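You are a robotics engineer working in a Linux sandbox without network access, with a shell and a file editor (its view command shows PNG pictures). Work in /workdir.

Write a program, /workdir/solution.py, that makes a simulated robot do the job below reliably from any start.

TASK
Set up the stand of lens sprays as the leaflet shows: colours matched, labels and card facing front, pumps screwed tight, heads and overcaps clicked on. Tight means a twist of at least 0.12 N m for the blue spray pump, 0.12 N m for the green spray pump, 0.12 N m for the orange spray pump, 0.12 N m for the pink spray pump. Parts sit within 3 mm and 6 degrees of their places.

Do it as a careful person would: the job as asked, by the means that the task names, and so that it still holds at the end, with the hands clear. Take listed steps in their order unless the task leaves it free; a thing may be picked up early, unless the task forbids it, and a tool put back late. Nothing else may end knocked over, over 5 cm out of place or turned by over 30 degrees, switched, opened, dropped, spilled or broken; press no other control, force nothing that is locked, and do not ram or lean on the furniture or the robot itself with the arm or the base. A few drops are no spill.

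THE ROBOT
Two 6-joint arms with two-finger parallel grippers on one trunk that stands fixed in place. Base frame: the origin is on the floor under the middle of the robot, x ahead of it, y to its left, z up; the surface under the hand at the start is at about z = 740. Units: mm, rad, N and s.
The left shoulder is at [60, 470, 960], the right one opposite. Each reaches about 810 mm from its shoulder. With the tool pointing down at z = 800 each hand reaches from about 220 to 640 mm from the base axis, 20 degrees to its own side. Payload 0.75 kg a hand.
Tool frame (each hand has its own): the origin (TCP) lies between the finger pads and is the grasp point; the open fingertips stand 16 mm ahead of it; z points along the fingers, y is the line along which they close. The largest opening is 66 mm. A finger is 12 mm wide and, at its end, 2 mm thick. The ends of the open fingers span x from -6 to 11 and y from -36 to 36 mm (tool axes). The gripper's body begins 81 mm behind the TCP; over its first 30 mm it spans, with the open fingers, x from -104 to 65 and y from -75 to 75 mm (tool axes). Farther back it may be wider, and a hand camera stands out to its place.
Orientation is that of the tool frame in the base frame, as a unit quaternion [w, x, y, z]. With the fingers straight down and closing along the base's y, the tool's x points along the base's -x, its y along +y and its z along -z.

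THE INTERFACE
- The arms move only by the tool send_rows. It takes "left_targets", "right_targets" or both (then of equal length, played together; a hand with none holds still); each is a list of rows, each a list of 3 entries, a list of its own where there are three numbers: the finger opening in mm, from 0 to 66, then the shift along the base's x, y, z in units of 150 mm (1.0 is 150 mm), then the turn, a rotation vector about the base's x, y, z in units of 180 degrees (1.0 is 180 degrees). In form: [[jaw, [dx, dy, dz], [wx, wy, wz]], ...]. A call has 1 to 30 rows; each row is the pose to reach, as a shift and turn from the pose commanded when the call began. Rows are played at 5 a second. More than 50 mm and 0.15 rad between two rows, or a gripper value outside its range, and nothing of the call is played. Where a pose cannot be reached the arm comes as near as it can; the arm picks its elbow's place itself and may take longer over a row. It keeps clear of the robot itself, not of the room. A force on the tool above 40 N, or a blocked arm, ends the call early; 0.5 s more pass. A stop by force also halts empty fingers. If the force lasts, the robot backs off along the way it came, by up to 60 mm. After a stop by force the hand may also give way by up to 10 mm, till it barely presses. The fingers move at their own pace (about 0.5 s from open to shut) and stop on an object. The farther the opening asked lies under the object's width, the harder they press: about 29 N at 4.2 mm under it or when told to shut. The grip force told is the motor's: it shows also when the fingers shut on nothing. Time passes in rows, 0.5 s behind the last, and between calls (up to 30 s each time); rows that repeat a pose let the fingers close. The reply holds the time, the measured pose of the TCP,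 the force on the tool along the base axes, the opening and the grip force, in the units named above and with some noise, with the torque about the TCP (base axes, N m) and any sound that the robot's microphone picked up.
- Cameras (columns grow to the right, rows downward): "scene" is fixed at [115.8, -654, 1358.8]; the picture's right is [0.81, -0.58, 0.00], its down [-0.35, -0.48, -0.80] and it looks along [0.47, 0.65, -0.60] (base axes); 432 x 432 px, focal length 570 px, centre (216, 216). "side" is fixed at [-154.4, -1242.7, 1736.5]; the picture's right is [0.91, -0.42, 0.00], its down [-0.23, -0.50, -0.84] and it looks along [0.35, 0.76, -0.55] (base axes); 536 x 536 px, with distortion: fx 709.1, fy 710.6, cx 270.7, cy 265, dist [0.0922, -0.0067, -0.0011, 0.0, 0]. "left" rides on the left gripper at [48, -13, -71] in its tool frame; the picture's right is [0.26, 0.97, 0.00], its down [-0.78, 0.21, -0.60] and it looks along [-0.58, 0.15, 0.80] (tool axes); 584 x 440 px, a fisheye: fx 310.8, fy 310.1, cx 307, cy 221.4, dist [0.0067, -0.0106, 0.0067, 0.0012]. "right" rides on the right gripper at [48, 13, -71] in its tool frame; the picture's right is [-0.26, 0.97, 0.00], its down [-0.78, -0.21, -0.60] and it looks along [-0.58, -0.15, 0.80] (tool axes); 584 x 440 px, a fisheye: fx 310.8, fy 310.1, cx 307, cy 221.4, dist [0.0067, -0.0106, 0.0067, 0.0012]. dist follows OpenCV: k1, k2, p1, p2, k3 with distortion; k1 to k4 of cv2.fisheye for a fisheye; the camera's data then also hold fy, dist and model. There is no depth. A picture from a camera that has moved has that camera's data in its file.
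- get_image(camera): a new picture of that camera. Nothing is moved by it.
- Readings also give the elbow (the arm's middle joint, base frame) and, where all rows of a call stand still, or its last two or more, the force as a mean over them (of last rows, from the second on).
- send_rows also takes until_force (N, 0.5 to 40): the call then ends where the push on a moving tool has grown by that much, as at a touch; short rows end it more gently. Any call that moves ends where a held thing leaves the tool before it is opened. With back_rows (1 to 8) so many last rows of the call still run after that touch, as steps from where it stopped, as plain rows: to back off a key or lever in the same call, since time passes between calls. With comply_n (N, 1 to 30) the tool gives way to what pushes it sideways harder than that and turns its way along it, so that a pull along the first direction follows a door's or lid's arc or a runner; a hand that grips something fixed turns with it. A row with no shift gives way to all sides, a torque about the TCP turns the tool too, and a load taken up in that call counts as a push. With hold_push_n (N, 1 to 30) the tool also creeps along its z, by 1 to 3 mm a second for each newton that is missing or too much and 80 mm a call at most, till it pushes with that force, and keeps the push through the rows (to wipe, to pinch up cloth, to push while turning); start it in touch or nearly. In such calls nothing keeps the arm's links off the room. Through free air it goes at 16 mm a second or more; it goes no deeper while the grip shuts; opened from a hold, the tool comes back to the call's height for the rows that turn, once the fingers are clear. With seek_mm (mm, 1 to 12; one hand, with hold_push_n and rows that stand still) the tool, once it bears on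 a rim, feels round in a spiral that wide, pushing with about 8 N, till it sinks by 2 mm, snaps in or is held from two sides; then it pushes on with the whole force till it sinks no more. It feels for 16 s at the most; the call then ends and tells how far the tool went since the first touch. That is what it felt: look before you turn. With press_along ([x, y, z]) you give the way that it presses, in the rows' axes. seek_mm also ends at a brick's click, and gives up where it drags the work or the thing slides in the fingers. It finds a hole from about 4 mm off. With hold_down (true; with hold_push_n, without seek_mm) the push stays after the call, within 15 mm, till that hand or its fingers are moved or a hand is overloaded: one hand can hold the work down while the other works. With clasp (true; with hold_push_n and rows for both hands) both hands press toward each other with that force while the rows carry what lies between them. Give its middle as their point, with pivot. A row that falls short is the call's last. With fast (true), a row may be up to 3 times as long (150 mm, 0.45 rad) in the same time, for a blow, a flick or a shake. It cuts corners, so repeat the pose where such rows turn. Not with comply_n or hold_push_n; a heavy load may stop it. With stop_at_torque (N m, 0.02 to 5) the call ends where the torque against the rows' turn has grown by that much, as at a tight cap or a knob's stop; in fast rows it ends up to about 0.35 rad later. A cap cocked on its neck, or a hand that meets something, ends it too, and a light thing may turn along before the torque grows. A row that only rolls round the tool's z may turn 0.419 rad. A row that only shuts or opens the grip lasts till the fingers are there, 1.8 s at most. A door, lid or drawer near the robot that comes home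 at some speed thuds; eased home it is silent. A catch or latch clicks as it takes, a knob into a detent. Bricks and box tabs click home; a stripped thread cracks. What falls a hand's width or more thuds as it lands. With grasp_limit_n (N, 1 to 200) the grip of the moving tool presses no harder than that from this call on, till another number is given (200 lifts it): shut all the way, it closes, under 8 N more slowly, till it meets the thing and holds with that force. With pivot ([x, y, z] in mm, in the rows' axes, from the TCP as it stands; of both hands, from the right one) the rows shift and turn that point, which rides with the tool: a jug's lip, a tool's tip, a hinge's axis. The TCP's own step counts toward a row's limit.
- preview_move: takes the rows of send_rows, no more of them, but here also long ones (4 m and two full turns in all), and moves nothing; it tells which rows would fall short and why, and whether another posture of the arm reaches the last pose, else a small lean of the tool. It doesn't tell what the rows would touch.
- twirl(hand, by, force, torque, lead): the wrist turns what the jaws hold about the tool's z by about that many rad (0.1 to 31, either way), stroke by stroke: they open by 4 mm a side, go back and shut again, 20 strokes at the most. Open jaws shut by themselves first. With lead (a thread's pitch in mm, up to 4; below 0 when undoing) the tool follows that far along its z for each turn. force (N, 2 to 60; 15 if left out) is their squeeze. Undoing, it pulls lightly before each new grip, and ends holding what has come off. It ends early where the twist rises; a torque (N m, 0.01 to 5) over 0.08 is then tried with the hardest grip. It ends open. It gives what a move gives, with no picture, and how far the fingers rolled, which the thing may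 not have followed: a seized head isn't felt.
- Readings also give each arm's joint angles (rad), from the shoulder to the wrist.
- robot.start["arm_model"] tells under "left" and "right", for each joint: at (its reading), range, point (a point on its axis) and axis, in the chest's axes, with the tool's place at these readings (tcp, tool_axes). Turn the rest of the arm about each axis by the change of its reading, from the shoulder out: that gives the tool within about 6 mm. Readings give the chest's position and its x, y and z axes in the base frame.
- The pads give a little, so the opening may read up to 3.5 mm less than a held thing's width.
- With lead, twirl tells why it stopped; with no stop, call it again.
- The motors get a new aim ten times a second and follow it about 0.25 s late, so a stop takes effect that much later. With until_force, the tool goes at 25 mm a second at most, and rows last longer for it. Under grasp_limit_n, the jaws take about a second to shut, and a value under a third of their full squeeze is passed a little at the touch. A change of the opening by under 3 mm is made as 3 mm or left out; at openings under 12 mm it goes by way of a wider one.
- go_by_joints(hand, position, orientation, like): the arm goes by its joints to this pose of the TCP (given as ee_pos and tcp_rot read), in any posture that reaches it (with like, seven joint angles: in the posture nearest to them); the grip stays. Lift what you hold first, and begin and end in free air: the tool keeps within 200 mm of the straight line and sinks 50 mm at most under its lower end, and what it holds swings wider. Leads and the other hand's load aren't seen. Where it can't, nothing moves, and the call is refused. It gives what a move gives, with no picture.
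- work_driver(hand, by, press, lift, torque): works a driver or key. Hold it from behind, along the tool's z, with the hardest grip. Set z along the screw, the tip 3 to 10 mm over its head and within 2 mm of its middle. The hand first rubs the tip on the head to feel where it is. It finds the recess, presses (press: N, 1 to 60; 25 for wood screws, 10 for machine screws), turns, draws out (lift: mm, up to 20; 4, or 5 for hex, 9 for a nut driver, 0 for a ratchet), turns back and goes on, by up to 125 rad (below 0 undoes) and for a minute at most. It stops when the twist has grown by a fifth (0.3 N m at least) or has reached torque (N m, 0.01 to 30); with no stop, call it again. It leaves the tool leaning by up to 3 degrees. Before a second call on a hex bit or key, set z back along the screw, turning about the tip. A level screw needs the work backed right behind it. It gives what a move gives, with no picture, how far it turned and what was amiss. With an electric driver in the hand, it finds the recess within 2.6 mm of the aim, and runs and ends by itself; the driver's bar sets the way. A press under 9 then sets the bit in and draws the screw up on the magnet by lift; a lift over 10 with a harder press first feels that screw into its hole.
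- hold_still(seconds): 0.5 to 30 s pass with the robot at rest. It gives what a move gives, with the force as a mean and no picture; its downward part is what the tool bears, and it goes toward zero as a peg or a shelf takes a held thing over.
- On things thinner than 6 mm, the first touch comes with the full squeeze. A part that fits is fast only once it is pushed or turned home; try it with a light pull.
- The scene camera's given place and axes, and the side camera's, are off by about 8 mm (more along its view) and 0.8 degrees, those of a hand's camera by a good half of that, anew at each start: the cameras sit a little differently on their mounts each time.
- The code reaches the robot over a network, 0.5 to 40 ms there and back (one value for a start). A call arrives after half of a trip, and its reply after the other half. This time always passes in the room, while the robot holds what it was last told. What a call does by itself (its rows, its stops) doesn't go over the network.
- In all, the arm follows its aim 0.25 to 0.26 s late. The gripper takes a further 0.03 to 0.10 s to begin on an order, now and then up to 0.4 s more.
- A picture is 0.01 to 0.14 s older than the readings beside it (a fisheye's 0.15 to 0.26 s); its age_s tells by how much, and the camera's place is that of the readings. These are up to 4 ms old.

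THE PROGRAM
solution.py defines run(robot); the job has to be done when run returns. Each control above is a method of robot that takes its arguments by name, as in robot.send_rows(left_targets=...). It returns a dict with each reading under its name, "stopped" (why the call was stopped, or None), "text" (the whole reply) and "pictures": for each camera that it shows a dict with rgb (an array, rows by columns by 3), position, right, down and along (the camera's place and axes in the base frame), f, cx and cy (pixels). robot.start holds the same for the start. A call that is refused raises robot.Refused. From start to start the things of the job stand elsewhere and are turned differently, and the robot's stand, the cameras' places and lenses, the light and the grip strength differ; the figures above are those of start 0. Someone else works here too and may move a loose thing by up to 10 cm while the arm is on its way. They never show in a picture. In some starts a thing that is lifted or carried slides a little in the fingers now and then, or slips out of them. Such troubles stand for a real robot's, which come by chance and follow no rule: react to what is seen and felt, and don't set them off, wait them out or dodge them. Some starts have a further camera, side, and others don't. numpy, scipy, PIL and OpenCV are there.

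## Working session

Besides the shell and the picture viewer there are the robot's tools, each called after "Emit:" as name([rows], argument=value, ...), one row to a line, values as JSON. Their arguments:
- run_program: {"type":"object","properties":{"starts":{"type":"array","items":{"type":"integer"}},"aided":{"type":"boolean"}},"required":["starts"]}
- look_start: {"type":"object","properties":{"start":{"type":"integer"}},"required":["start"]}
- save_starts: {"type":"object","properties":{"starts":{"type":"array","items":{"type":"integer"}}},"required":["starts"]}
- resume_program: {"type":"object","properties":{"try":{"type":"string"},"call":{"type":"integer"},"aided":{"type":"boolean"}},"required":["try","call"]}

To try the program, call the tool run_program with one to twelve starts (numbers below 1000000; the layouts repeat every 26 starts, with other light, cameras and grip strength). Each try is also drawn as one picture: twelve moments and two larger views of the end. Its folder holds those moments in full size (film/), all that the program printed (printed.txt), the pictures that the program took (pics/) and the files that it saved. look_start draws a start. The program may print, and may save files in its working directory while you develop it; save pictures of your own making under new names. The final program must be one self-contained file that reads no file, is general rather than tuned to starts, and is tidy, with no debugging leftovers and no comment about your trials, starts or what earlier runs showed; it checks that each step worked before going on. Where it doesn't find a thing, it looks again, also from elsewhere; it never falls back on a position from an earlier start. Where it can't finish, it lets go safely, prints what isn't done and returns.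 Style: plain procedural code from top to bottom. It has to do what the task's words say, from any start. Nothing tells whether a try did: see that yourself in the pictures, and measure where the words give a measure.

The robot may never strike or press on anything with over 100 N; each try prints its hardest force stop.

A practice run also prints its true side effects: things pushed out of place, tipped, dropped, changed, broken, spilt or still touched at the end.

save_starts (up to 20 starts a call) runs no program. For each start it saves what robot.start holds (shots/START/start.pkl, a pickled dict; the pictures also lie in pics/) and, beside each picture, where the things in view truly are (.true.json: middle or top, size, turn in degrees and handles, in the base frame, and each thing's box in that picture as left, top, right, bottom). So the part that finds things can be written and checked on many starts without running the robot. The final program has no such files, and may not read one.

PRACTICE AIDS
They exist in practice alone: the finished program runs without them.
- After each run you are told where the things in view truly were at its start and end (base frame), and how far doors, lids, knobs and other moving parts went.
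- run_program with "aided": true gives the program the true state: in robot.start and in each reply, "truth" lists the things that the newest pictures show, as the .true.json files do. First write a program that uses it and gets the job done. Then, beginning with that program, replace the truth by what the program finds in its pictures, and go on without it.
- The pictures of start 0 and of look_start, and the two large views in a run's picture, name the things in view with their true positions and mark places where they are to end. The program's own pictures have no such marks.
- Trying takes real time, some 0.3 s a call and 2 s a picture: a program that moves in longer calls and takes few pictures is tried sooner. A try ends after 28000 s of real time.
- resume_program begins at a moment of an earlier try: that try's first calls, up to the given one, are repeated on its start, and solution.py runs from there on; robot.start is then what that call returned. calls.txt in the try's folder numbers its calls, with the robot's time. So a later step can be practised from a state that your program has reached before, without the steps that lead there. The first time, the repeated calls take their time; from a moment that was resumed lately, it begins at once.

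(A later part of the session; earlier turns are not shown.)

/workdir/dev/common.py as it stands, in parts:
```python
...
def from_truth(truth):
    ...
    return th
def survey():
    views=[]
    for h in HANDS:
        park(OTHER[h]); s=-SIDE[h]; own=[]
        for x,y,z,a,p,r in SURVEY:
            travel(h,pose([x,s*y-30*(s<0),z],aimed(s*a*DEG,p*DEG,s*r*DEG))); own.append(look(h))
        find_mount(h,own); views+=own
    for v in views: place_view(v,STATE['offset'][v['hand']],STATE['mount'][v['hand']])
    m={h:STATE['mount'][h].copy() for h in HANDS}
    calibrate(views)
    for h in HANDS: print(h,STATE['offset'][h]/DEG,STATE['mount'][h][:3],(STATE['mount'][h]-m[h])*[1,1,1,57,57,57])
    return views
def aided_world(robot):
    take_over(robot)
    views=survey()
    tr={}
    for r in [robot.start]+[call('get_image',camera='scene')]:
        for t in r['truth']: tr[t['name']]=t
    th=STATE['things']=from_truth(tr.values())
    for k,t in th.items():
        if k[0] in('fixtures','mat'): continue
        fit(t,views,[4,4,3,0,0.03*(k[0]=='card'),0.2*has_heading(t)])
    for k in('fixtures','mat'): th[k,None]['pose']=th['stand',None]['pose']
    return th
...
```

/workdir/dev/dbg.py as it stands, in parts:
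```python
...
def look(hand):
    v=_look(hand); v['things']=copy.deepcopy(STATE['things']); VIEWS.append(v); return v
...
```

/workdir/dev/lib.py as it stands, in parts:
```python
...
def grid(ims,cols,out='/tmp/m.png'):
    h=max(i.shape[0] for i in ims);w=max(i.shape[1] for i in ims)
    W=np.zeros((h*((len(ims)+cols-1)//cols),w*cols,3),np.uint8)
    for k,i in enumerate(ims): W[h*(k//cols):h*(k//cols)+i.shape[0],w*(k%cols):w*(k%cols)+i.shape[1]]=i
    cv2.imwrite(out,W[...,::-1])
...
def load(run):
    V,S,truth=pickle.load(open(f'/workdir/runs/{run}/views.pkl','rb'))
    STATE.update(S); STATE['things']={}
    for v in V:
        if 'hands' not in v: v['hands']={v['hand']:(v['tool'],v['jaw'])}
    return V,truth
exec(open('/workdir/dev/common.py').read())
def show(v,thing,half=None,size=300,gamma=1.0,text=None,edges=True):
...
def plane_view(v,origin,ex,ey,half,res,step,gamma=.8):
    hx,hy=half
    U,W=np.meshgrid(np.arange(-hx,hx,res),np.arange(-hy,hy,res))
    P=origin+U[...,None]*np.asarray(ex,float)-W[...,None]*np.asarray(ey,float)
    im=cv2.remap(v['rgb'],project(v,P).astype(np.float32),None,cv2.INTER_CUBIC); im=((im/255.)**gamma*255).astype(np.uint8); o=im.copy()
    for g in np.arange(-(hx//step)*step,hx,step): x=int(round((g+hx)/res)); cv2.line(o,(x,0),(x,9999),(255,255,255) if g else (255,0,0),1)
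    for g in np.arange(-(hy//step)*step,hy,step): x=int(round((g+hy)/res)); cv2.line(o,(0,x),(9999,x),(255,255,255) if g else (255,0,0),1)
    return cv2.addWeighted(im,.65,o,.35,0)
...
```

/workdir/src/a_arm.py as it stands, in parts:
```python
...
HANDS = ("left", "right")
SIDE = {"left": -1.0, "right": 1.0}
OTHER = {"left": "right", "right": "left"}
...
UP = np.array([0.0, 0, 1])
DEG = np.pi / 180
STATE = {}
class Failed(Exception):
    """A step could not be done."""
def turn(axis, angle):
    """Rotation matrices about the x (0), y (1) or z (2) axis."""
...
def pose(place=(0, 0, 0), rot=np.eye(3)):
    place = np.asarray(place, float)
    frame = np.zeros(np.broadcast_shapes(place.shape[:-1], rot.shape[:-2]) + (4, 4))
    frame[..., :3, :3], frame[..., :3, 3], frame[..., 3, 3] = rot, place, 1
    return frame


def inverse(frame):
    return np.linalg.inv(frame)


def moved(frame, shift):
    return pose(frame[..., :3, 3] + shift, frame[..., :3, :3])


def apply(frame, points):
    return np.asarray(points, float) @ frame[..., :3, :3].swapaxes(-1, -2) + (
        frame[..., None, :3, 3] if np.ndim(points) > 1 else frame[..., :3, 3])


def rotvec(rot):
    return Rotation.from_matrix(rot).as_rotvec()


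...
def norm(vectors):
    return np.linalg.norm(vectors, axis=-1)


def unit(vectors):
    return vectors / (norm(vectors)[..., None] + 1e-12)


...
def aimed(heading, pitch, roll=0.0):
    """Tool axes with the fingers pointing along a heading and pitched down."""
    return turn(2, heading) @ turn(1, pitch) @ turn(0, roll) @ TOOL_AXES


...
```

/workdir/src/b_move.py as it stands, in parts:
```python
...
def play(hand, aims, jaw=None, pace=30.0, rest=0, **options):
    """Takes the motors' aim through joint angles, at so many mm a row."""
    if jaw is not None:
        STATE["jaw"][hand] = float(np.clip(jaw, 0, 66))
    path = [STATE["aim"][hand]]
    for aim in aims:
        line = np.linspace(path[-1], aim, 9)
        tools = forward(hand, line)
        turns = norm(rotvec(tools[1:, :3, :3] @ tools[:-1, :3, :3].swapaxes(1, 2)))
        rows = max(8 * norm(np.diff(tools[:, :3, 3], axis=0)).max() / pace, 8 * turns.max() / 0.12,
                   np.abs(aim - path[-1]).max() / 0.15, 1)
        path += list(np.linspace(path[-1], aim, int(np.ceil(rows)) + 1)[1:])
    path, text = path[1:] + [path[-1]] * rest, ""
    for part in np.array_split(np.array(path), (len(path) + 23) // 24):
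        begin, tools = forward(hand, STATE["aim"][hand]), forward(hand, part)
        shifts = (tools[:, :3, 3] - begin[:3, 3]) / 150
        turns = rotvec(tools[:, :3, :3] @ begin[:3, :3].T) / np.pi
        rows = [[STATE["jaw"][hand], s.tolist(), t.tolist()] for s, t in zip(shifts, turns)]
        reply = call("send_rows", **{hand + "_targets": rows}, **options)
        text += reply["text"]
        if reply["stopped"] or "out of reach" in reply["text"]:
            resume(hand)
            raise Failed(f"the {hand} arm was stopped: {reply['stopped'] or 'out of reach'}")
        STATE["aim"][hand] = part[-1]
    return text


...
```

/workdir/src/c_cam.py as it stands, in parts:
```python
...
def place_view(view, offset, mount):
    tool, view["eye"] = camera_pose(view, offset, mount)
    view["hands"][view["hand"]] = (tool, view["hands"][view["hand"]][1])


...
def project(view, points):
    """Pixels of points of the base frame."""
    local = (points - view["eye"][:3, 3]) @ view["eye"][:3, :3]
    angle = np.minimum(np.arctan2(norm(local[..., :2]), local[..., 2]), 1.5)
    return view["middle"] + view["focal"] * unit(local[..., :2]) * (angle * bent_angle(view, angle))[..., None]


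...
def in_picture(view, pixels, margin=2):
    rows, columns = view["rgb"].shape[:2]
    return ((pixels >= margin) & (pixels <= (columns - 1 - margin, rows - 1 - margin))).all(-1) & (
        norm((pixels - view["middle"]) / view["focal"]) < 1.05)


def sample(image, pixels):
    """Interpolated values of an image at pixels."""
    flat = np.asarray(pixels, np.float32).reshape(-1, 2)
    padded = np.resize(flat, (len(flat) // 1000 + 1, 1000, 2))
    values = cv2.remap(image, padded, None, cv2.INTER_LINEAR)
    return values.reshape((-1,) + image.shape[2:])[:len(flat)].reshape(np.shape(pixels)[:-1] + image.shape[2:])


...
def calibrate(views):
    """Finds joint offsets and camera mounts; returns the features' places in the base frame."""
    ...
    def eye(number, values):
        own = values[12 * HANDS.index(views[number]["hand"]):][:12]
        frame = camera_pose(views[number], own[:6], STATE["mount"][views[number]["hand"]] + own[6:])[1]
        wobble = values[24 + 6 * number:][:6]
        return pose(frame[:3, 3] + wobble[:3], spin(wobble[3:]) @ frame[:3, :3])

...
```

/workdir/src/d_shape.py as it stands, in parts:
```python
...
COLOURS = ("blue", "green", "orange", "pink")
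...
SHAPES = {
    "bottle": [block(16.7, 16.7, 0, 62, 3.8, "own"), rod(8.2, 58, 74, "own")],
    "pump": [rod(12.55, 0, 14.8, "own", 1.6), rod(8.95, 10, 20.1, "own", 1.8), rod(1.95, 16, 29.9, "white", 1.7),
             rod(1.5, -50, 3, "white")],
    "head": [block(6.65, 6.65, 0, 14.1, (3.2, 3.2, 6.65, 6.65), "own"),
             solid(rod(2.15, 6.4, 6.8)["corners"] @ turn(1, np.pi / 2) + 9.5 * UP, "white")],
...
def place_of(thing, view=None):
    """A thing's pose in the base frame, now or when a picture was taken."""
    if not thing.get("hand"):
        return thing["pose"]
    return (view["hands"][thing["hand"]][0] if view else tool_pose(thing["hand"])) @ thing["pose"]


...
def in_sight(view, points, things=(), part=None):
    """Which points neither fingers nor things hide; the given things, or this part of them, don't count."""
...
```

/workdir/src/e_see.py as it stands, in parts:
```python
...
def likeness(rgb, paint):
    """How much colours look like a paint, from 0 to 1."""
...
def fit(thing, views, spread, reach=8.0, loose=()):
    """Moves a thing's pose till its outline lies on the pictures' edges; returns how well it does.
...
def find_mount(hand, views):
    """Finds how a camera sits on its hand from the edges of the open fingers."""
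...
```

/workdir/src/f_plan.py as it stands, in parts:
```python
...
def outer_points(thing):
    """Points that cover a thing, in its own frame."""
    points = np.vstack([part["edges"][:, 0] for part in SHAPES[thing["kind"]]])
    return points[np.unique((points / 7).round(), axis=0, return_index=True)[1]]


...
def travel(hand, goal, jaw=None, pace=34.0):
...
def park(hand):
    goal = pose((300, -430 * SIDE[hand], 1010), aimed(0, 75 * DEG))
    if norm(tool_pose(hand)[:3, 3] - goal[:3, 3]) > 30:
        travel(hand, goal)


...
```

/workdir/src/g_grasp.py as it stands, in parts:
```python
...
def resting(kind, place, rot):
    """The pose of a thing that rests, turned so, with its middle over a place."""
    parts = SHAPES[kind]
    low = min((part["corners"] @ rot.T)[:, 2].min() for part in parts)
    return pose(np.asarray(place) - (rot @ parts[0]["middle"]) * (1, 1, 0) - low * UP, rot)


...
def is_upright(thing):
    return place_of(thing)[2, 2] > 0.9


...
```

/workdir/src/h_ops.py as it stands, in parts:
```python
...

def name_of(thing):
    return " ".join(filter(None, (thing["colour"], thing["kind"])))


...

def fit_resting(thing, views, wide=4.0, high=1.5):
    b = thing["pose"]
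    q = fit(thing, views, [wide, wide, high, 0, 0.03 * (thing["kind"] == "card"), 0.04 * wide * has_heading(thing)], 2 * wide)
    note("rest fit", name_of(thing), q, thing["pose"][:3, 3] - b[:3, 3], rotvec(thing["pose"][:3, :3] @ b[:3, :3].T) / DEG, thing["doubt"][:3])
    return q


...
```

View /tmp/m.png

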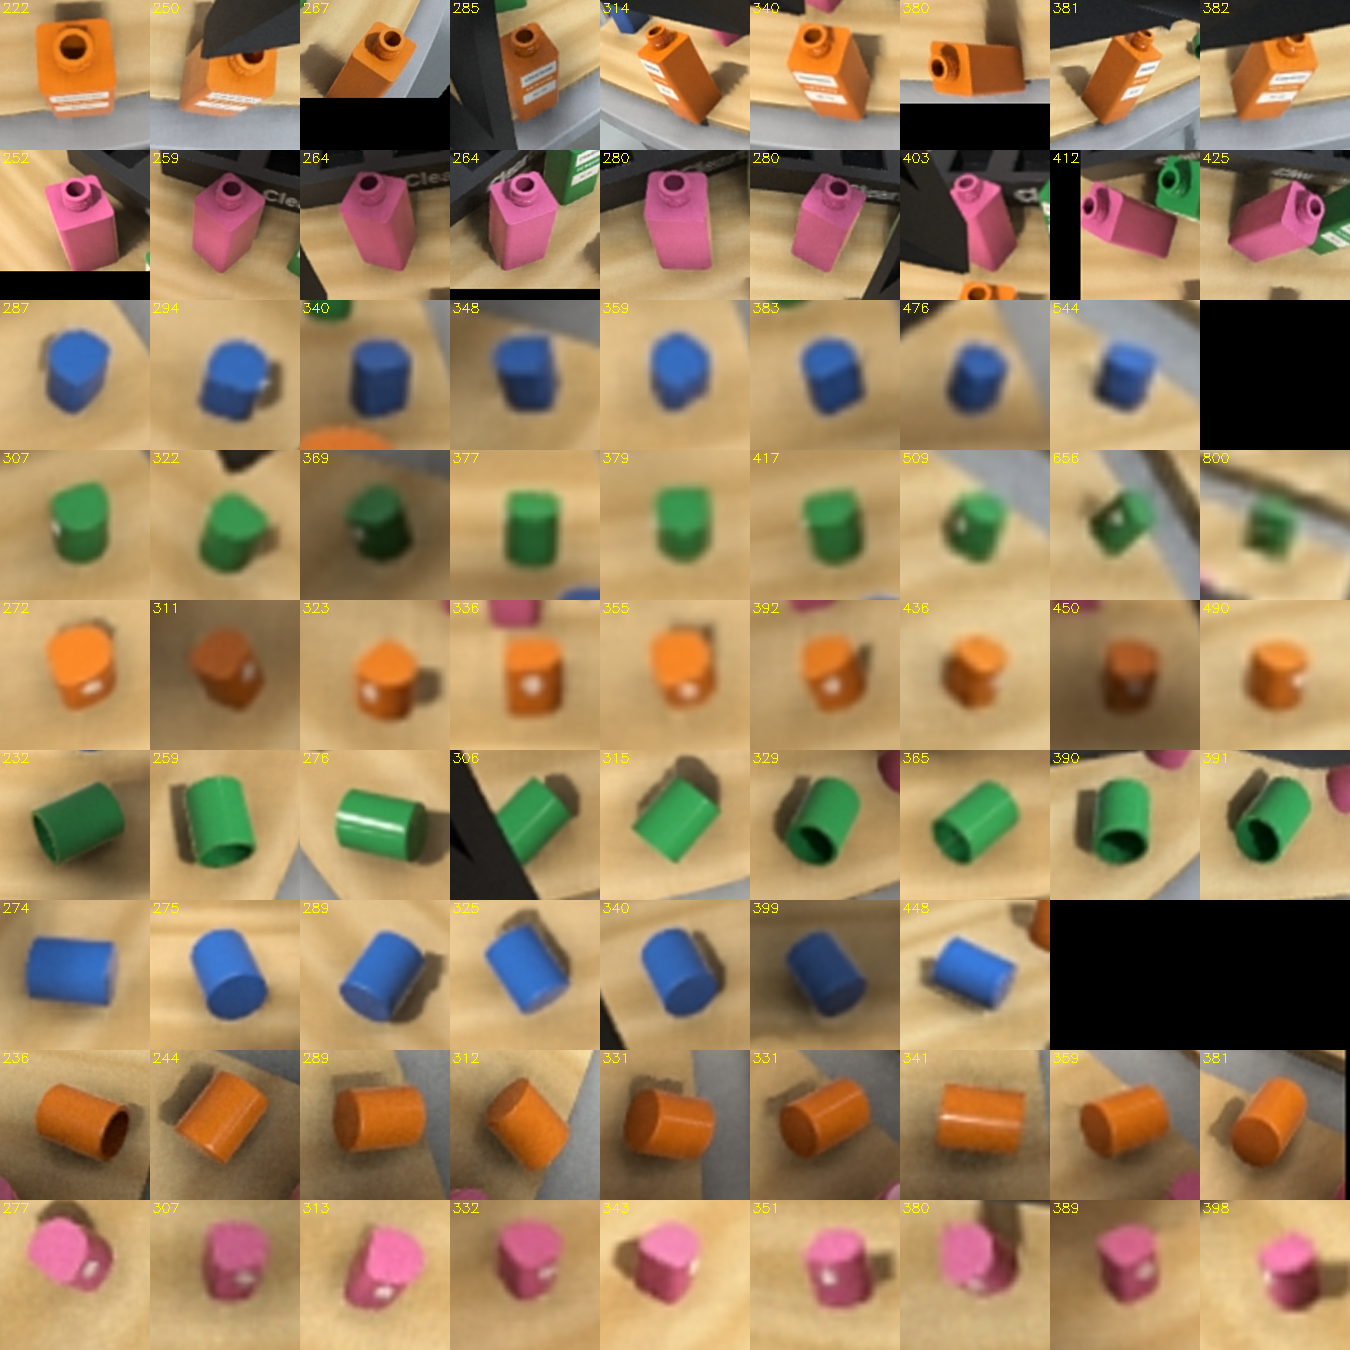

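```bash
cd /workdir && cat > /tmp/v.py <<'EOF'
exec(open('/workdir/dev/lib.py').read())
ims=[]
for run in ('017_start15','017_start0'):
    V,tr=load(run); th=STATE['things']=from_truth(tr)
    for c in COLOURS:
        t=th['bottle',c]; fit(t,V,[4,4,3,0,0,.1]); F=t['pose']; m=apply(F,(-16.7,0,31))
        vs=[v for v in V[:22] if in_picture(v,project(v,m),25) and in_sight(v,m[None],[t]).all()]
        if not vs: continue
        v=max(vs,key=lambda v:-unit(v['eye'][:3,3]-m)@F[:3,0]/norm(v['eye'][:3,3]-m))
        ims.append(plane_view(v,m,-F[:3,1],F[:3,2],(20,35),.2,5))
grid(ims,8)
EOF
python3 /tmp/v.py
```

```text
(no output)
```

View /tmp/m.png

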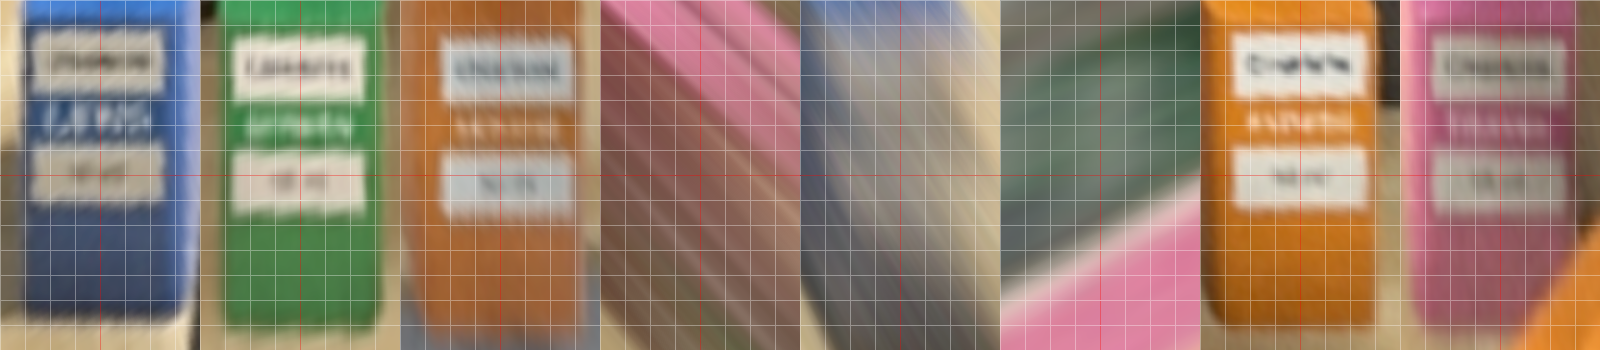

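```bash
cd /workdir && git init -q 2>/dev/null; mv src/h_ops.py src/i_ops.py && cat > src/h_find.py <<'EOF'


# ---------------------------------------------------------------- finding things
# Colour votes from all pictures give likely places; there each way of resting is tried against
# the colours and then the edges. Label, nozzle and opening tell which way round a thing is.

MAT_TOP = 749.0
FIXED = ("mat", "stand", "fixtures")
SURVEY = [(300, 330, 950, 0, 100, 0), (420, 340, 940, -35, 80, 25), (490, 210, 970, -35, 55, -25),
          (470, 60, 960, -15, 60, 35), (400, -30, 960, -45, 70, 0), (370, 30, 930, -30, 95, -25),
          (290, 130, 1010, 5, 75, 20), (270, 0, 930, -15, 105, 40), (400, 170, 930, -5, 85, -50),
          (330, 230, 910, -30, 60, 0), (430, 270, 1010, 0, 95, 0)]


def lattice(*axes):
    return np.stack(np.meshgrid(*axes, indexing="ij"), -1).reshape(-1, len(axes)).astype(float)


def ring(radius, count=12):
    return radius * turn(2, np.arange(count) * 2 * np.pi / count)[:, :, 0]


def hollow(radius):
    return np.vstack([ring(radius * share) for share in (0.3, 0.55, 0.75)]), ring(radius * 0.95), -UP, False


# points on a mark, points beside it, the way it faces, and whether it is white (or a dark hollow)
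MARKS_OF = {"bottle": [(lattice([-16.7], [-9, -3, 3, 9], [27, 33, 49, 56]), lattice([-16.7], [-9, 0, 9], [14, 19]),
                        -np.eye(3)[0], True)],
            "head": [(lattice([-6.8], [-0.8, 0, 0.8], [8.7, 9.5, 10.3]),
                      np.array([(-5.4, -3.9, 9), (-6.4, 4, 9), (-5.4, -3.9, 7), (-6.4, 4, 7), (-6.6, 0, 4.5)]),
                      -np.eye(3)[0], True)],
            "cap": [hollow(11)]}


def name_of(thing):
    return " ".join(filter(None, (thing["colour"], thing["kind"])))


def middle_of(thing):
    return apply(place_of(thing), SHAPES[thing["kind"]][0]["middle"])


def has_heading(thing):
    return thing["kind"] not in ("pump", "cap") or abs(place_of(thing)[2, 2]) < 0.9


def survey():
    """Takes pictures from many postures and calibrates arms and cameras with them."""
    views = []
    for hand in HANDS:
        park(OTHER[hand])
        side, own = -SIDE[hand], []
        for x, y, z, heading, pitch, roll in SURVEY:
            travel(hand, pose((x, side * y - 30 * (side < 0), z), aimed(side * heading * DEG, pitch * DEG, side * roll * DEG)))
            own.append(look(hand))
        find_mount(hand, own)
        views += own
    for view in views:
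        place_view(view, STATE["offset"][view["hand"]], STATE["mount"][view["hand"]])
    calibrate(views)
    return views


def on_furniture(points):
    """The places on table, mat, stand or rack that lie under points."""
    floor = np.full(len(points), -np.inf)
    for kind in FIXED:
        frame = STATE["things"][kind, None]["pose"]
        for part in SHAPES[kind]:
            local = apply(inverse(frame), points) * (1, 1, 0) + part["middle"] * UP
            inside = (local @ part["planes"][:, :3].T + part["planes"][:, 3]).max(1) < 0
            floor[inside] = np.maximum(floor[inside], frame[2, 3] + part["corners"][:, 2].max())
    return np.c_[points[:, :2], floor]


def painted(view, points, paint):
    pixels = project(view, points)
    return likeness(sample(view["rgb"], pixels), paint) * in_picture(view, pixels)


def votes(views, points, paint, things=()):
    """The share of the pictures with a clear sight of each point that show a paint there."""
    shown = np.array([in_picture(view, project(view, points)) & in_sight(view, points, things) for view in views])
    return (shown * [painted(view, points, paint) for view in views]).sum(0) / (shown.sum(0) + 0.15 * len(views) ** 0.7)


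def best_views(thing, views, count=7):
    """The nearest pictures that show most of a thing."""
    points, merits = outer_points(thing), []
    for view in views:
        own = apply(place_of(thing, view), points)
        share = (in_picture(view, project(view, own), 4) & in_sight(view, own, [thing])).mean()
        merits.append(share ** 2 / norm(own.mean(0) - view["eye"][:3, 3]) * (share > 0.3))
    return [views[k] for k in np.argsort(merits)[::-1][:count] if merits[k] > 0]


def colour_match(thing, views, frames=None):
    """For poses of a thing: the share of it that shows in its colour, and that of its surroundings."""
    parts = [part for part in SHAPES[thing["kind"]] if part["paint"] == "own"]
    points = np.vstack([part["corners"][::5] for part in parts])
    middle, half = (points.min(0) + points.max(0)) / 2, np.ptp(points, axis=0) / 2
    shells = [middle + (points - middle) * (1 + grow / half) for grow in (-1.8, 3.5)]
    sums = np.zeros((2, 1 if frames is None else len(frames), 2))
    for view in views:
        own = place_of(thing, view)[None] if frames is None else frames
        for total, shell in zip(sums, shells):
            world = apply(own, shell).reshape(-1, 3)
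            shown = in_picture(view, project(view, world))
            if len(own) == 1:
                shown &= in_sight(view, world, [thing])
            total += np.stack([painted(view, world, thing["colour"]) * shown, shown], 1).reshape(len(own), -1, 2).sum(1)
    return sums[..., 0] / (sums[..., 1] + 1)


def mark_shown(thing, views, frame):
    """How strongly the pictures speak for (above 0) or against a thing's mark being where a pose has it."""
    total = 0.0
    for on, beside, facing, white in MARKS_OF[thing["kind"]]:
        for view in views:
            world, sight = apply(frame, np.vstack([on, beside])), view["eye"][:3, 3] - apply(frame, on.mean(0))
            weight = np.clip(unit(sight) @ frame[:3, :3] @ facing - 0.15, 0, 0.45) * min(700 / norm(sight), 4)
            if weight and in_picture(view, project(view, world)).all() and in_sight(view, world, [thing]).all():
                rgb = sample(view["rgb"], project(view, world)) + 12.0
                inner, outer = np.split(np.log(rgb.min(1)) if white else -np.log(rgb.max(1)), [len(on)])
                contrast = inner.mean() - np.median(outer) if white else np.percentile(inner, 80) - np.median(outer)
                total += weight * np.clip(contrast / (0.2 if white else 0.3) - 1, -1, 1.5)
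    return total


def orient(thing, views):
    """Turns a thing the way round that its mark shows; returns the way to look from if that is in doubt."""
    kind, middle = thing["kind"], SHAPES[thing["kind"]][0]["middle"]
    if kind not in MARKS_OF:
        return None
    rots = turn(0, np.array([0, np.pi])) if kind == "cap" else turn(2, np.arange(0, 360, 90 if kind == "bottle" else 10) * DEG)
    frames = thing["pose"] @ pose(middle - rots @ middle, rots)
    shown = np.array([mark_shown(thing, views, frame) for frame in frames])
    facings = frames[:, :3, :3] @ MARKS_OF[kind][0][2]
    best = shown.argmax()
    rivals = np.where(facings @ facings[best] < 0.6, shown, -np.inf)
    thing["pose"] = frames[best]
    STATE["dbg"] = (shown[best], rivals.max())
    if shown[best] - rivals.max() > 1 and shown[best] > (0.5 if kind == "head" else -0.5):
        return None
    unsure = (shown > shown[best] - 1) & (facings[:, 2] > -0.5)
    return facings[np.argmax(np.where(unsure, -np.abs(shown) - 0.2 * facings[:, 0], -np.inf))]


def resting_turns(kind, raised):
    yaws = turn(2, np.arange(0, 360, 15) * DEG)
    standing = [] if kind == "pump" and not raised else list(yaws[:6] if kind == "bottle" else yaws[:1])
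    return np.array(standing + list(yaws[:{"cap": 12, "head": 0}.get(kind, 24)] @ turn(1, np.pi / 2)))


def find(kind, colour, views):
    """Looks for a loose thing in pictures; returns it, or None."""
    STATE["things"].pop((kind, colour), None)
    grid = on_furniture(apply(STATE["things"]["mat", None]["pose"], lattice(np.arange(-225, 285, 3.5), np.arange(-330, 325, 3.5), [0])))
    grid = grid[np.argsort(-sum(painted(view, grid + 5 * UP, colour) for view in views))[:2500]]
    score, tried = votes(views, grid + 5 * UP, colour), []
    while len(tried) < 30 and score.max() > 0.35:
        peak = grid[score.argmax()]
        near = (norm(grid - peak) < 45) & (score > 0.6 * score.max()) & (grid[:, 2] == peak[2])
        blob = connected_components(norm(grid[near, None] - grid[near]) < 6)[1]
        spot = grid[near][blob == blob[score[near].argmax()]].mean(0)
        score[norm(grid - peak) < 22] = 0
        raised = spot[2] > MAT_TOP + 40
        rots = resting_turns(kind, raised)
        frames = np.array([pose(spot, rot) if kind == "pump" and rot[2, 2] > 0.9 else resting(kind, spot, rot) for rot in rots])
        thing = {"kind": kind, "colour": colour, "pose": frames[0]}
        seen = best_views(thing, views, 5)
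        for frame, reach in zip(frames[:1], (1,)):
            shifts = lattice([-2, -1, 0, 1, 2], [-2, -1, 0, 1, 2], [0]) * (5 if kind == "bottle" else 2.5)
        trials = moved(frames[:, None], shifts).reshape(-1, 4, 4)
        inner, outer = colour_match(thing, seen, trials)
        merit = (inner - 0.6 * outer) * (0.8 if raised != (kind == "pump") else 1)
        for upright in (True, False):
            own = np.where((trials[:, 2, 2] > 0.9) == upright, merit, -1)
            tried.append((own.max(), trials[own.argmax()], seen))
    found = []
    for merit, frame, seen in sorted(tried, key=lambda trial: -trial[0])[:4]:
        if merit > 0.2:
            thing = {"kind": kind, "colour": colour, "pose": frame}
            edges = fit(thing, seen, [4, 4, 1.5, 0, 0, 0.2 * has_heading(thing)])
            inner, outer = colour_match(thing, seen)[:, 0]
            found.append((edges + inner - 0.6 * outer, edges, inner, thing, outer, merit))
    STATE["dbg"] = [np.array([f[0], f[1], f[2], f[4], f[5]]) for f in sorted(found, key=lambda f: -f[0])[:2]]
    _, edges, inner, thing = max(found, key=lambda trial: trial[0], default=(0, 0, 0, None))[:4]
    if edges < 0.2 or inner < 0.55:
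        return None
    STATE["things"][kind, colour] = thing
    return thing


def find_kit(views):
    """Finds the stand, and with it the mat and the fixtures; then the card in its holder."""
    xs, ys = np.arange(330, 740, 5), np.arange(-330, 330, 5)
    dark = votes(views, lattice(xs, ys, [MAT_TOP + 30]), "dark").reshape(len(xs), len(ys)).astype(np.float32)
    trials = []
    for yaw in np.arange(-30, 31, 3) * DEG:
        local = np.abs(lattice(np.arange(-120, 121, 5), np.arange(-165, 166, 5), [0]) @ turn(2, yaw))[:, :2] - (45, 135)
        inside, around = local.max(1) < 0, np.abs(local.max(1) - 18) < 12
        match = cv2.filter2D(dark, -1, (inside / inside.sum() - around / around.sum()).reshape(49, -1))
        i, j = np.unravel_index(match.argmax(), match.shape)
        trials.append((match.max(), xs[i], ys[j], yaw))
    match, x, y, yaw = max(trials)
    stand = {"kind": "stand", "colour": None, "pose": pose((x, y, MAT_TOP), turn(2, yaw))}
    q = fit(stand, best_views(stand, views, 10), [6, 6, 2, 0, 0, 0.04], 12)
    if match < 0.3 or q < 0.15:
        raise Failed("the stand is not found")
    STATE["things"].update({(kind, None): dict(stand, kind=kind) for kind in FIXED})
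    card = {"kind": "card", "colour": None, "pose": stand["pose"] @ pose((117, 160, 1))}
    q2 = fit(card, best_views(card, views, 8), [4, 4, 2, 0, 0.03, 0.02])
    if q2 < 0.2:
        raise Failed("the card is not found")
    STATE["things"]["card", None] = card
    STATE["dbg"] = (match, q, q2)
EOF
python3 - <<'EOF'
import re
s=open('/workdir/src/i_ops.py').read()
a=s.index('def name_of'); b=s.index('def fit_resting')
open('/workdir/src/i_ops.py','w').write(s[:a]+s[b:])
s=open('/workdir/dev/common.py').read()
s=s[s.index('KIND='):]
a=s.index('def survey'); b=s.index('def aided_world')
open('/workdir/dev/common.py','w').write(s[:a]+s[b:])
s=open('/workdir/src/h_find.py').read()
s=s.replace("""        for frame, reach in zip(frames[:1], (1,)):
            shifts =""","""        shifts =""")
open('/workdir/src/h_find.py','w').write(s)
EOF
cat > dev/findtest.py <<'EOF'
exec(open('/workdir/dev/lib.py').read())
for run in sys.argv[1:]:
    V,tr=load(run); V=V[:22]; T=from_truth(tr); t0=time.time()
    find_kit(V); th=STATE['things']
    print('==',run,np.array(STATE['dbg']),th['stand',None]['pose'][:3,3]-T['stand',None]['pose'][:3,3],rotvec(th['stand',None]['pose'][:3,:3])[2]/DEG,th['card',None]['pose'][:3,3]-T['card',None]['pose'][:3,3],rotvec(th['card',None]['pose'][:3,:3])/DEG,round(time.time()-t0))
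    info={}
    for kind in ('bottle','pump','cap','head'):
        for c in COLOURS:
            find(kind,c,V); info[kind,c]=STATE['dbg']
    for k,d in info.items():
        t=th.get(k)
        if not t: print('  MISSING',k,d,k in T and middle_of(T[k]).round()); continue
        STATE['dbg']=(9,0); doubt=orient(t,V); od=STATE['dbg']
        fit(t,best_views(t,V),[2,2,1.5,0,0,0.1*has_heading(t)],4)
        e=middle_of(t)-middle_of(T[k]) if k in T else np.zeros(3)
        ax=2 if k[0] in('cap','pump') or not is_upright(t) else 0
        a=np.arccos(np.clip(t['pose'][:3,ax]@T[k]['pose'][:3,ax],-1,1))/DEG if k in T else 0
        if norm(e)>3.5 or a>6 or doubt is not None or d[0][1]<.3 or d[0][2]<.7 or (len(d)>1 and d[0][0]-d[1][0]<.2): print('  ',*k,e,round(a),'DOUBT' if doubt is not None else '',np.array(od),*d)
    print('  t',round(time.time()-t0))
EOF
OMP_NUM_THREADS=1 python3 dev/findtest.py 017_start15 017_start0
```

```text
== 017_start15 [0.78 0.69 0.69] [ 3.31 -2.53 -0.26] -0.447759502605128 [ 3.37 -3.69 -3.66] [-0.    0.22 -0.41] 1
   bottle blue [ 3.64 -1.67 -1.48] 0  [2.85 0.  ] [1.09 0.47 0.87 0.42 0.51] [1.06 0.46 0.88 0.47 0.53]
   bottle green [ 3.4  -1.91 -1.12] 0  [8.63 0.  ] [1.18 0.53 0.93 0.45 0.66] [1.18 0.52 0.93 0.46 0.53]
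   bottle orange [ 3.86 -1.62 -1.2 ] 1  [4.54 0.  ] [0.95 0.38 0.91 0.57 0.53] [0.73 0.22 0.82 0.52 0.39]
   bottle pink [ 3.32 -2.16 -0.59] 1 DOUBT [ 0.   -0.63] [1.1  0.47 0.94 0.52 0.54] [1.07 0.45 0.93 0.53 0.6 ]
   pump blue [ 1.72 -3.14 -2.05] 0  [9 0] [1.01 0.39 0.91 0.49 0.65] [0.82 0.21 0.86 0.42 0.6 ]
   pump green [ 1.43 -2.86 -2.17] 0  [9 0] [1.01 0.38 0.94 0.52 0.62] [0.96 0.25 0.91 0.34 0.61]
   pump orange [ 2.46 -3.27 -2.14] 0  [9 0] [0.9  0.36 0.83 0.47 0.56] [0.85 0.25 0.89 0.48 0.57]
   pump pink [ 1.56 -2.77 -2.01] 0  [9 0] [0.98 0.36 0.93 0.51 0.63] [0.87 0.23 0.88 0.41 0.59]
   head blue [ 0.85 -1.55 -2.51] 101 DOUBT [0.04 0.  ] [1.31 0.49 0.98 0.26 0.79] [0.89 0.19 0.75 0.08 0.63]
   head pink [ 1.62 -2.3  -1.88] 0 DOUBT [0.76 0.  ] [1.31 0.41 0.94 0.06 0.9 ] [0.56 0.21 0.67 0.53 0.54]
  t 29
== 017_start0 [0.82 0.7  0.63] [-1.69 -1.91  3.1 ] -0.30547714116774866 [-0.75 -2.02 -0.01] [ 0.   -0.32 -0.  ] 1
   bottle blue [-1.13  0.28  0.71] 0  [ 0.   -1.63] [0.98 0.4  0.87 0.48 0.46] [0.97 0.38 0.88 0.48 0.49]
   bottle green [ -46.97 -412.97   59.33] 148  [1.25 0.  ] [0.74 0.28 0.77 0.51 0.28] [0.47 0.29 0.5  0.53 0.26]
   bottle orange [-0.54 -0.35  1.87] 1  [5.63 0.  ] [0.99 0.39 0.89 0.48 0.48] [0.99 0.39 0.89 0.48 0.55]
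   bottle pink [ 0.14 -0.67  0.99] 0  [2.84 0.  ] [1.04 0.39 0.95 0.52 0.62] [1.04 0.39 0.95 0.52 0.57]
   pump blue [-1.92 -2.95  2.08] 0  [9 0] [0.92 0.33 0.87 0.47 0.62] [0.85 0.25 0.88 0.45 0.61]
   pump green [-2.71 -2.99  2.42] 0  [9 0] [1.01 0.49 0.79 0.45 0.57] [0.86 0.25 0.79 0.3  0.66]
   pump orange [-1.19 -2.64  1.56] 0  [9 0] [0.88 0.32 0.83 0.45 0.57] [0.85 0.22 0.9  0.45 0.58]
   pump pink [-2.8  -2.98  2.19] 0  [9 0] [0.96 0.36 0.93 0.56 0.54] [0.96 0.36 0.93 0.56 0.63]
   cap blue [-2.79 -1.82  1.72] 0  [ 2.36 -0.16] [1.44 0.7  0.82 0.13 0.71] [0.71 0.21 0.67 0.27 0.51]
   cap green [-2.77 -1.57  1.17] 0  [  0.   -10.89] [1.5  0.72 0.91 0.24 0.77] [1.48 0.71 0.91 0.24 0.45]
   cap orange [-2.98 -1.93  1.89] 0  [  0.   -10.15] [1.43 0.67 0.89 0.23 0.72] [0.92 0.36 0.61 0.08 0.57]
   head blue [-2.53 -2.49  0.75] 2  [4.34 0.  ] [1.28 0.61 0.74 0.12 0.7 ] [0.9  0.23 0.97 0.5  0.58]
   head green [-3.01 -2.95  1.6 ] 0  [8.76 0.  ] [1.54 0.64 0.97 0.12 0.87] [0.67 0.27 0.58 0.3  0.61]
   head orange [-2.56 -2.5   1.02] 0  [4.34 0.  ] [1.31 0.51 0.91 0.2  0.65] [1.14 0.45 0.75 0.11 0.57]
   head pink [-2.34 -2.46  0.97] 1  [5.37 0.19] [1.27 0.48 0.92 0.23 0.76] [0.74 0.2  0.67 0.22 0.59]
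  t 28
```

```bash
cd /workdir && python3 - <<'EOF'
s=open('/workdir/src/h_find.py').read()
s=s.replace("""    grid = grid[np.argsort(-sum(""","""    grid = grid[grid[:, 2] < MAT_TOP + (40 if kind == "bottle" else 70)]
    grid = grid[np.argsort(-sum(""")
open('/workdir/src/h_find.py','w').write(s)
s=open('/workdir/dev/findtest.py').read()
s=s.replace("('bottle','pump','cap','head')","('pump','bottle','cap','head')")
s=s.replace("if norm(e)>3.5 or a>6 or doubt is not None or d[0][1]<.3 or d[0][2]<.7 or (len(d)>1 and d[0][0]-d[1][0]<.2):","if norm(e)>7 or a>6 or doubt is not None or d[0][1]<.28 or d[0][2]<.68:")
s=s.replace("np.array(od),*d)","np.array(od),d[0])").replace("print('  t',round(time.time()-t0))","")
open('/workdir/dev/findtest.py','w').write(s)
EOF
export OMP_NUM_THREADS=1 OPENBLAS_NUM_THREADS=1; python3 dev/findtest.py 017_start{0,1,4,6,7,9} > /tmp/a.txt & python3 dev/findtest.py 017_start{11,13,15,18,20,25} > /tmp/b.txt; wait; cat /tmp/a.txt /tmp/b.txt
```

```text
== 017_start0 [0.82 0.7  0.63] [-1.69 -1.91  3.1 ] -0.30547714116774866 [-0.75 -2.02 -0.01] [ 0.   -0.32 -0.  ] 1
   bottle green [ 9.74 11.02  3.94] 51 DOUBT [0. 0.] [0.57 0.28 0.55 0.42 0.26]
== 017_start1 [0.83 0.66 0.64] [ 2.1  -8.17  1.43] -1.420132036338945 [  6.13 -10.45  -0.85] [ 0.01 -0.74 -1.24] 1
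   pump blue [ -1.94 -10.74   1.04] 0  [9 0] [0.99 0.39 0.88 0.47 0.62]
   pump green [ -4.87 -10.38   1.41] 0  [9 0] [1.04 0.42 0.93 0.52 0.66]
   pump orange [ -0.05 -11.01   0.96] 0  [9 0] [0.98 0.39 0.88 0.48 0.63]
   pump pink [ -3.4  -10.55   1.37] 0  [9 0] [1.02 0.36 0.94 0.48 0.56]
   bottle green [ 8.24 -9.79  0.04] 91 DOUBT [0.15 0.  ] [1.27 0.55 0.99 0.45 0.54]
  MISSING ('bottle', 'pink') [array([0.79, 0.44, 0.52, 0.28, 0.38]), array([0.47, 0.21, 0.33, 0.11, 0.44])] [642. 106. 771.]
   cap blue [-2.74 -5.6   0.36] 91 DOUBT [1.61 0.85] [1.28 0.63 0.73 0.14 0.7 ]
   cap green [223.76 434.51   1.64] 0 DOUBT [0. 0.] [1.47 0.69 0.9  0.2  0.52]
   head blue [-3.82 -7.06  0.13] 1  [4.32 0.09] [1.34 0.61 0.78 0.08 0.72]
   head green [-4.76 -8.17  0.7 ] 19 DOUBT [0.14 0.  ] [1.31 0.45 0.96 0.16 0.87]
   head orange [-2.49 -7.32  0.06] 3  [6.67 0.  ] [1.32 0.5  0.92 0.16 0.72]
   head pink [-3.14 -8.93  0.52] 1  [5.38 0.  ] [1.28 0.5  0.9  0.21 0.74]
== 017_start4 [0.82 0.63 0.66] [-7.3  -2.89  1.81] -0.498339851127705 [-5.15 -3.62 -2.37] [ 0.   -0.57 -0.43] 1
   pump blue [-7.93 -3.46 -0.06] 0  [9 0] [0.97 0.38 0.89 0.49 0.62]
   pump green [-9.49 -3.34  0.14] 0  [9 0] [0.96 0.39 0.88 0.52 0.61]
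   pump orange [-7.32 -3.61  0.07] 0  [9 0] [0.94 0.32 0.88 0.44 0.59]
   pump pink [-8.72 -3.19  0.01] 0  [9 0] [0.93 0.35 0.91 0.54 0.64]
   bottle blue [-4.97 -0.83  1.02] 1 DOUBT [ 0.   -0.52] [0.95 0.39 0.89 0.55 0.51]
   bottle orange [-7.08 -1.02 -0.28] 1 DOUBT [0.95 0.  ] [1.03 0.44 0.91 0.53 0.55]
   bottle pink [-7.06 -1.74  1.27] 1 DOUBT [ 0.   -0.32] [1.   0.39 0.91 0.51 0.57]
   cap blue [-9.28 -1.45  0.64] 0  [ 0.   -9.65] [1.23 0.6  0.78 0.25 0.61]
   cap green [-8.81 -1.89  0.58] 0  [ 0.   -8.94] [1.25 0.52 0.88 0.25 0.78]
   cap orange [-9.08 -0.21 -2.01] 1  [ 0.37 -1.31] [1.36 0.56 0.86 0.09 0.76]
   head blue [-8.86 -1.47 -1.53] 2  [3.59 0.06] [1.26 0.58 0.8  0.19 0.66]
   head green [-8.82 -2.07 -2.27] 0  [7.04 0.  ] [1.44 0.66 0.92 0.24 0.75]
   head orange [-8.15 -1.67  0.04] 1  [3.88 0.  ] [1.12 0.4  0.89 0.28 0.69]
   head pink [-8.98 -3.   -0.46] 1  [2.55 0.17] [1.2  0.45 0.93 0.31 0.78]
== 017_start6 [0.79 0.7  0.67] [ 4.65 -7.24  7.74] -0.940095067656865 [ 5.86 -9.44  6.58] [ 0.   -0.52 -0.82] 1
   pump blue [ 1.06 -8.85  8.11] 0  [9 0] [1.05 0.43 0.91 0.49 0.66]
   pump green [-0.32 -8.65  7.89] 0  [9 0] [1.01 0.42 0.92 0.54 0.63]
   pump orange [ 1.95 -8.99  8.28] 0  [9 0] [0.95 0.39 0.83 0.44 0.62]
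   pump pink [ 0.7  -8.71  7.61] 0  [9 0] [1.   0.39 0.95 0.56 0.66]
   bottle blue [ 3.25 -5.3   4.57] 1  [1.15 0.  ] [1.01 0.43 0.88 0.5  0.5 ]
   bottle green [ 4.08 -5.97  6.25] 1  [4.3 0. ] [1.08 0.47 0.9  0.49 0.56]
   bottle orange [ 7.03 -8.41  7.33] 1 DOUBT [0. 0.] [1.   0.41 0.85 0.44 0.56]
   bottle pink [ 6.53 -6.91  7.59] 1  [5.63 0.08] [1.04 0.4  0.93 0.48 0.45]
   cap blue [ 1.45 -5.27  4.55] 0  [2.33 0.  ] [1.5  0.73 0.88 0.17 0.67]
   cap green [ 1.87 -4.61  4.21] 0 DOUBT [ 0.13 -0.8 ] [1.5  0.65 0.95 0.16 0.84]
   cap orange [ 0.28 -5.77  5.38] 0  [ 0.   -6.44] [1.54 0.73 0.93 0.2  0.73]
   head blue [ 1.55 -6.59  5.29] 134 DOUBT [0. 0.] [1.23 0.47 0.87 0.18 0.69]
   head green [ 0.58 -7.63  5.73] 1  [10.17  0.  ] [1.49 0.7  0.91 0.21 0.78]
   head orange [ 1.99 -6.03  4.74] 1  [8.71 0.09] [1.3  0.51 0.9  0.18 0.68]
   head pink [ 1.85 -7.27  5.7 ] 1  [8.03 0.  ] [1.44 0.53 0.97 0.1  0.89]
== 017_start7 [0.82 0.77 0.65] [3.28 0.37 3.46] 0.022536689878543043 [3.34 0.82 1.37] [-0.   -0.72  0.08] 1
   bottle blue [3.53 0.22 0.98] 1 DOUBT [0.43 0.  ] [1.05 0.44 0.91 0.49 0.54]
   bottle green [ 20.35  14.72 -10.18] 90 DOUBT [0. 0.] [0.64 0.28 0.64 0.47 0.24]
== 017_start9 [0.79 0.66 0.63] [-5.51  7.89  1.8 ] 0.9667998202522392 [-7.12 10.49 -1.13] [-0.   -0.59  1.2 ] 1
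   pump blue [-3.02  9.7   0.57] 0  [9 0] [0.93 0.37 0.87 0.5  0.59]
   pump green [-1.28  9.84  0.99] 0  [9 0] [1.07 0.42 0.92 0.45 0.7 ]
   pump orange [-3.62  9.9   0.35] 0  [9 0] [0.96 0.34 0.89 0.45 0.64]
   pump pink [-2.38  9.71  0.83] 0  [9 0] [0.96 0.35 0.97 0.59 0.64]
   bottle blue [-8.    6.39 -0.14] 1  [ 3.95 -0.08] [0.98 0.4  0.86 0.47 0.48]
   bottle green [-6.37  7.66 -0.98] 1  [4.23 0.  ] [1.05 0.44 0.91 0.49 0.57]
   bottle orange [-4.53  6.81 -0.91] 0  [5.1 0. ] [1.02 0.41 0.92 0.52 0.58]
   bottle pink [-9.41  6.29  1.1 ] 1 DOUBT [0.74 0.  ] [0.98 0.35 0.94 0.53 0.57]
   cap green [-2.13  5.08  0.24] 0 DOUBT [0.15 0.  ] [1.56 0.66 0.96 0.1  0.83]
   head green [-1.52  8.07  0.56] 2  [6.15 0.  ] [1.5  0.69 0.93 0.19 0.82]
   head orange [-2.13  6.97 -0.09] 0  [6.91 0.2 ] [1.36 0.55 0.93 0.2  0.78]
   head pink [-2.43  7.95  0.01] 1  [6.91 0.  ] [1.36 0.54 0.93 0.19 0.81]
== 017_start11 [0.81 0.66 0.65] [3.99 6.82 0.13] 0.8571431632337713 [ 2.08  8.37 -3.06] [-0.   -0.64  0.94] 1
   pump blue [ 5.59  8.74 -0.94] 0  [9 0] [0.98 0.37 0.89 0.46 0.63]
   pump green [ 7.16  8.97 -0.62] 0  [9 0] [0.95 0.35 0.89 0.47 0.64]
   pump orange [ 4.65  8.64 -0.69] 0  [9 0] [0.93 0.35 0.88 0.48 0.65]
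   pump pink [ 6.31  8.98 -0.8 ] 0  [9 0] [0.94 0.38 0.92 0.6  0.66]
   bottle orange [ 4.7   5.82 -0.73] 1 DOUBT [ 0.   -0.74] [1.11 0.47 0.96 0.52 0.57]
  MISSING ('bottle', 'pink') [array([0.74, 0.17, 0.72, 0.25, 0.48]), array([0.51, 0.13, 0.59, 0.35, 0.39])] [683. 174. 771.]
   cap blue [ 6.3   5.56 -0.47] 0  [  0.   -11.13] [1.41 0.71 0.83 0.23 0.69]
   cap green [6.31 5.22 0.04] 0  [ 0.   -9.42] [1.4  0.62 0.9  0.22 0.71]
   cap orange [ 7.51  6.09 -0.14] 0  [  0.   -11.88] [1.53 0.72 0.95 0.24 0.78]
   head blue [ 7.38  6.78 -0.94] 1  [5.49 0.  ] [1.41 0.65 0.86 0.16 0.76]
   head green [ 7.33  7.49 -1.3 ] 0  [6.96 0.  ] [1.52 0.74 0.91 0.2  0.8 ]
   head orange [ 6.44  6.61 -1.15] 0  [8.77 0.  ] [1.35 0.56 0.94 0.25 0.79]
   head pink [ 6.27  7.54 -1.31] 0  [8.66 0.07] [1.3  0.54 0.94 0.31 0.81]
== 017_start13 [0.83 0.57 0.67] [ 3.72 -1.53  3.42] -0.44667389436740196 [ 6.05 -2.72  0.77] [ 0.   -1.07 -0.4 ] 1
   bottle blue [ 5.58 -0.62  1.17] 90 DOUBT [0. 0.] [0.96 0.42 0.86 0.53 0.49]
   bottle green [ 5.49 -1.13  1.65] 90 DOUBT [0. 0.] [1.04 0.45 0.89 0.51 0.52]
   cap blue [ 3.19 -1.44 -1.01] 1 DOUBT [ 0.29 -0.19] [1.46 0.65 0.84 0.05 0.74]
== 017_start15 [0.78 0.69 0.69] [ 3.31 -2.53 -0.26] -0.447759502605128 [ 3.37 -3.69 -3.66] [-0.    0.22 -0.41] 1
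   bottle pink [ 3.32 -2.16 -0.58] 1 DOUBT [ 0.   -0.63] [1.1  0.47 0.94 0.52 0.47]
   head blue [ 0.85 -1.55 -2.51] 101 DOUBT [0.04 0.  ] [1.31 0.49 0.98 0.26 0.79]
   head pink [ 1.62 -2.3  -1.88] 0 DOUBT [0.76 0.  ] [1.31 0.41 0.94 0.06 0.9 ]
== 017_start18 [0.81 0.68 0.68] [ 2.07 -4.1   2.57] -0.5755087093812816 [ 3.21 -5.33  0.04] [ 0.   -0.29 -0.6 ] 1
  MISSING ('bottle', 'green') [array([0.46, 0.19, 0.5 , 0.39, 0.35])] [713. 164. 757.]
== 017_start20 [0.81 0.69 0.66] [6.15 0.93 3.6 ] 0.07842704813499765 [6.44 1.15 0.57] [-0.   -0.66  0.07] 1
   bottle blue [6.35 1.16 1.34] 0 DOUBT [0.17 0.  ] [1.1  0.5  0.89 0.48 0.56]
  MISSING ('bottle', 'green') [array([0.56, 0.29, 0.47, 0.35, 0.37]), array([0.42, 0.18, 0.56, 0.54, 0.38])] [727. 229. 771.]
== 017_start25 [0.82 0.67 0.62] [ 0.04 -1.41  2.05] -0.14135701178678328 [-0.39 -1.98 -0.44] [ 0.   -0.37  0.04] 1
   pump orange [ 0.16 -1.98  0.04] 90  [9 0] [0.88 0.26 0.87 0.41 0.6 ]
   bottle blue [-0.94 -1.78  1.67] 0 DOUBT [ 0.   -0.27] [0.99 0.41 0.84 0.46 0.56]
   bottle orange [-0.13 -2.29 -0.3 ] 90 DOUBT [0. 0.] [0.73 0.32 0.66 0.42 0.42]
   head orange [-137.43  358.95    2.32] 3 DOUBT [0. 0.] [1.12 0.45 0.84 0.28 0.54]
```

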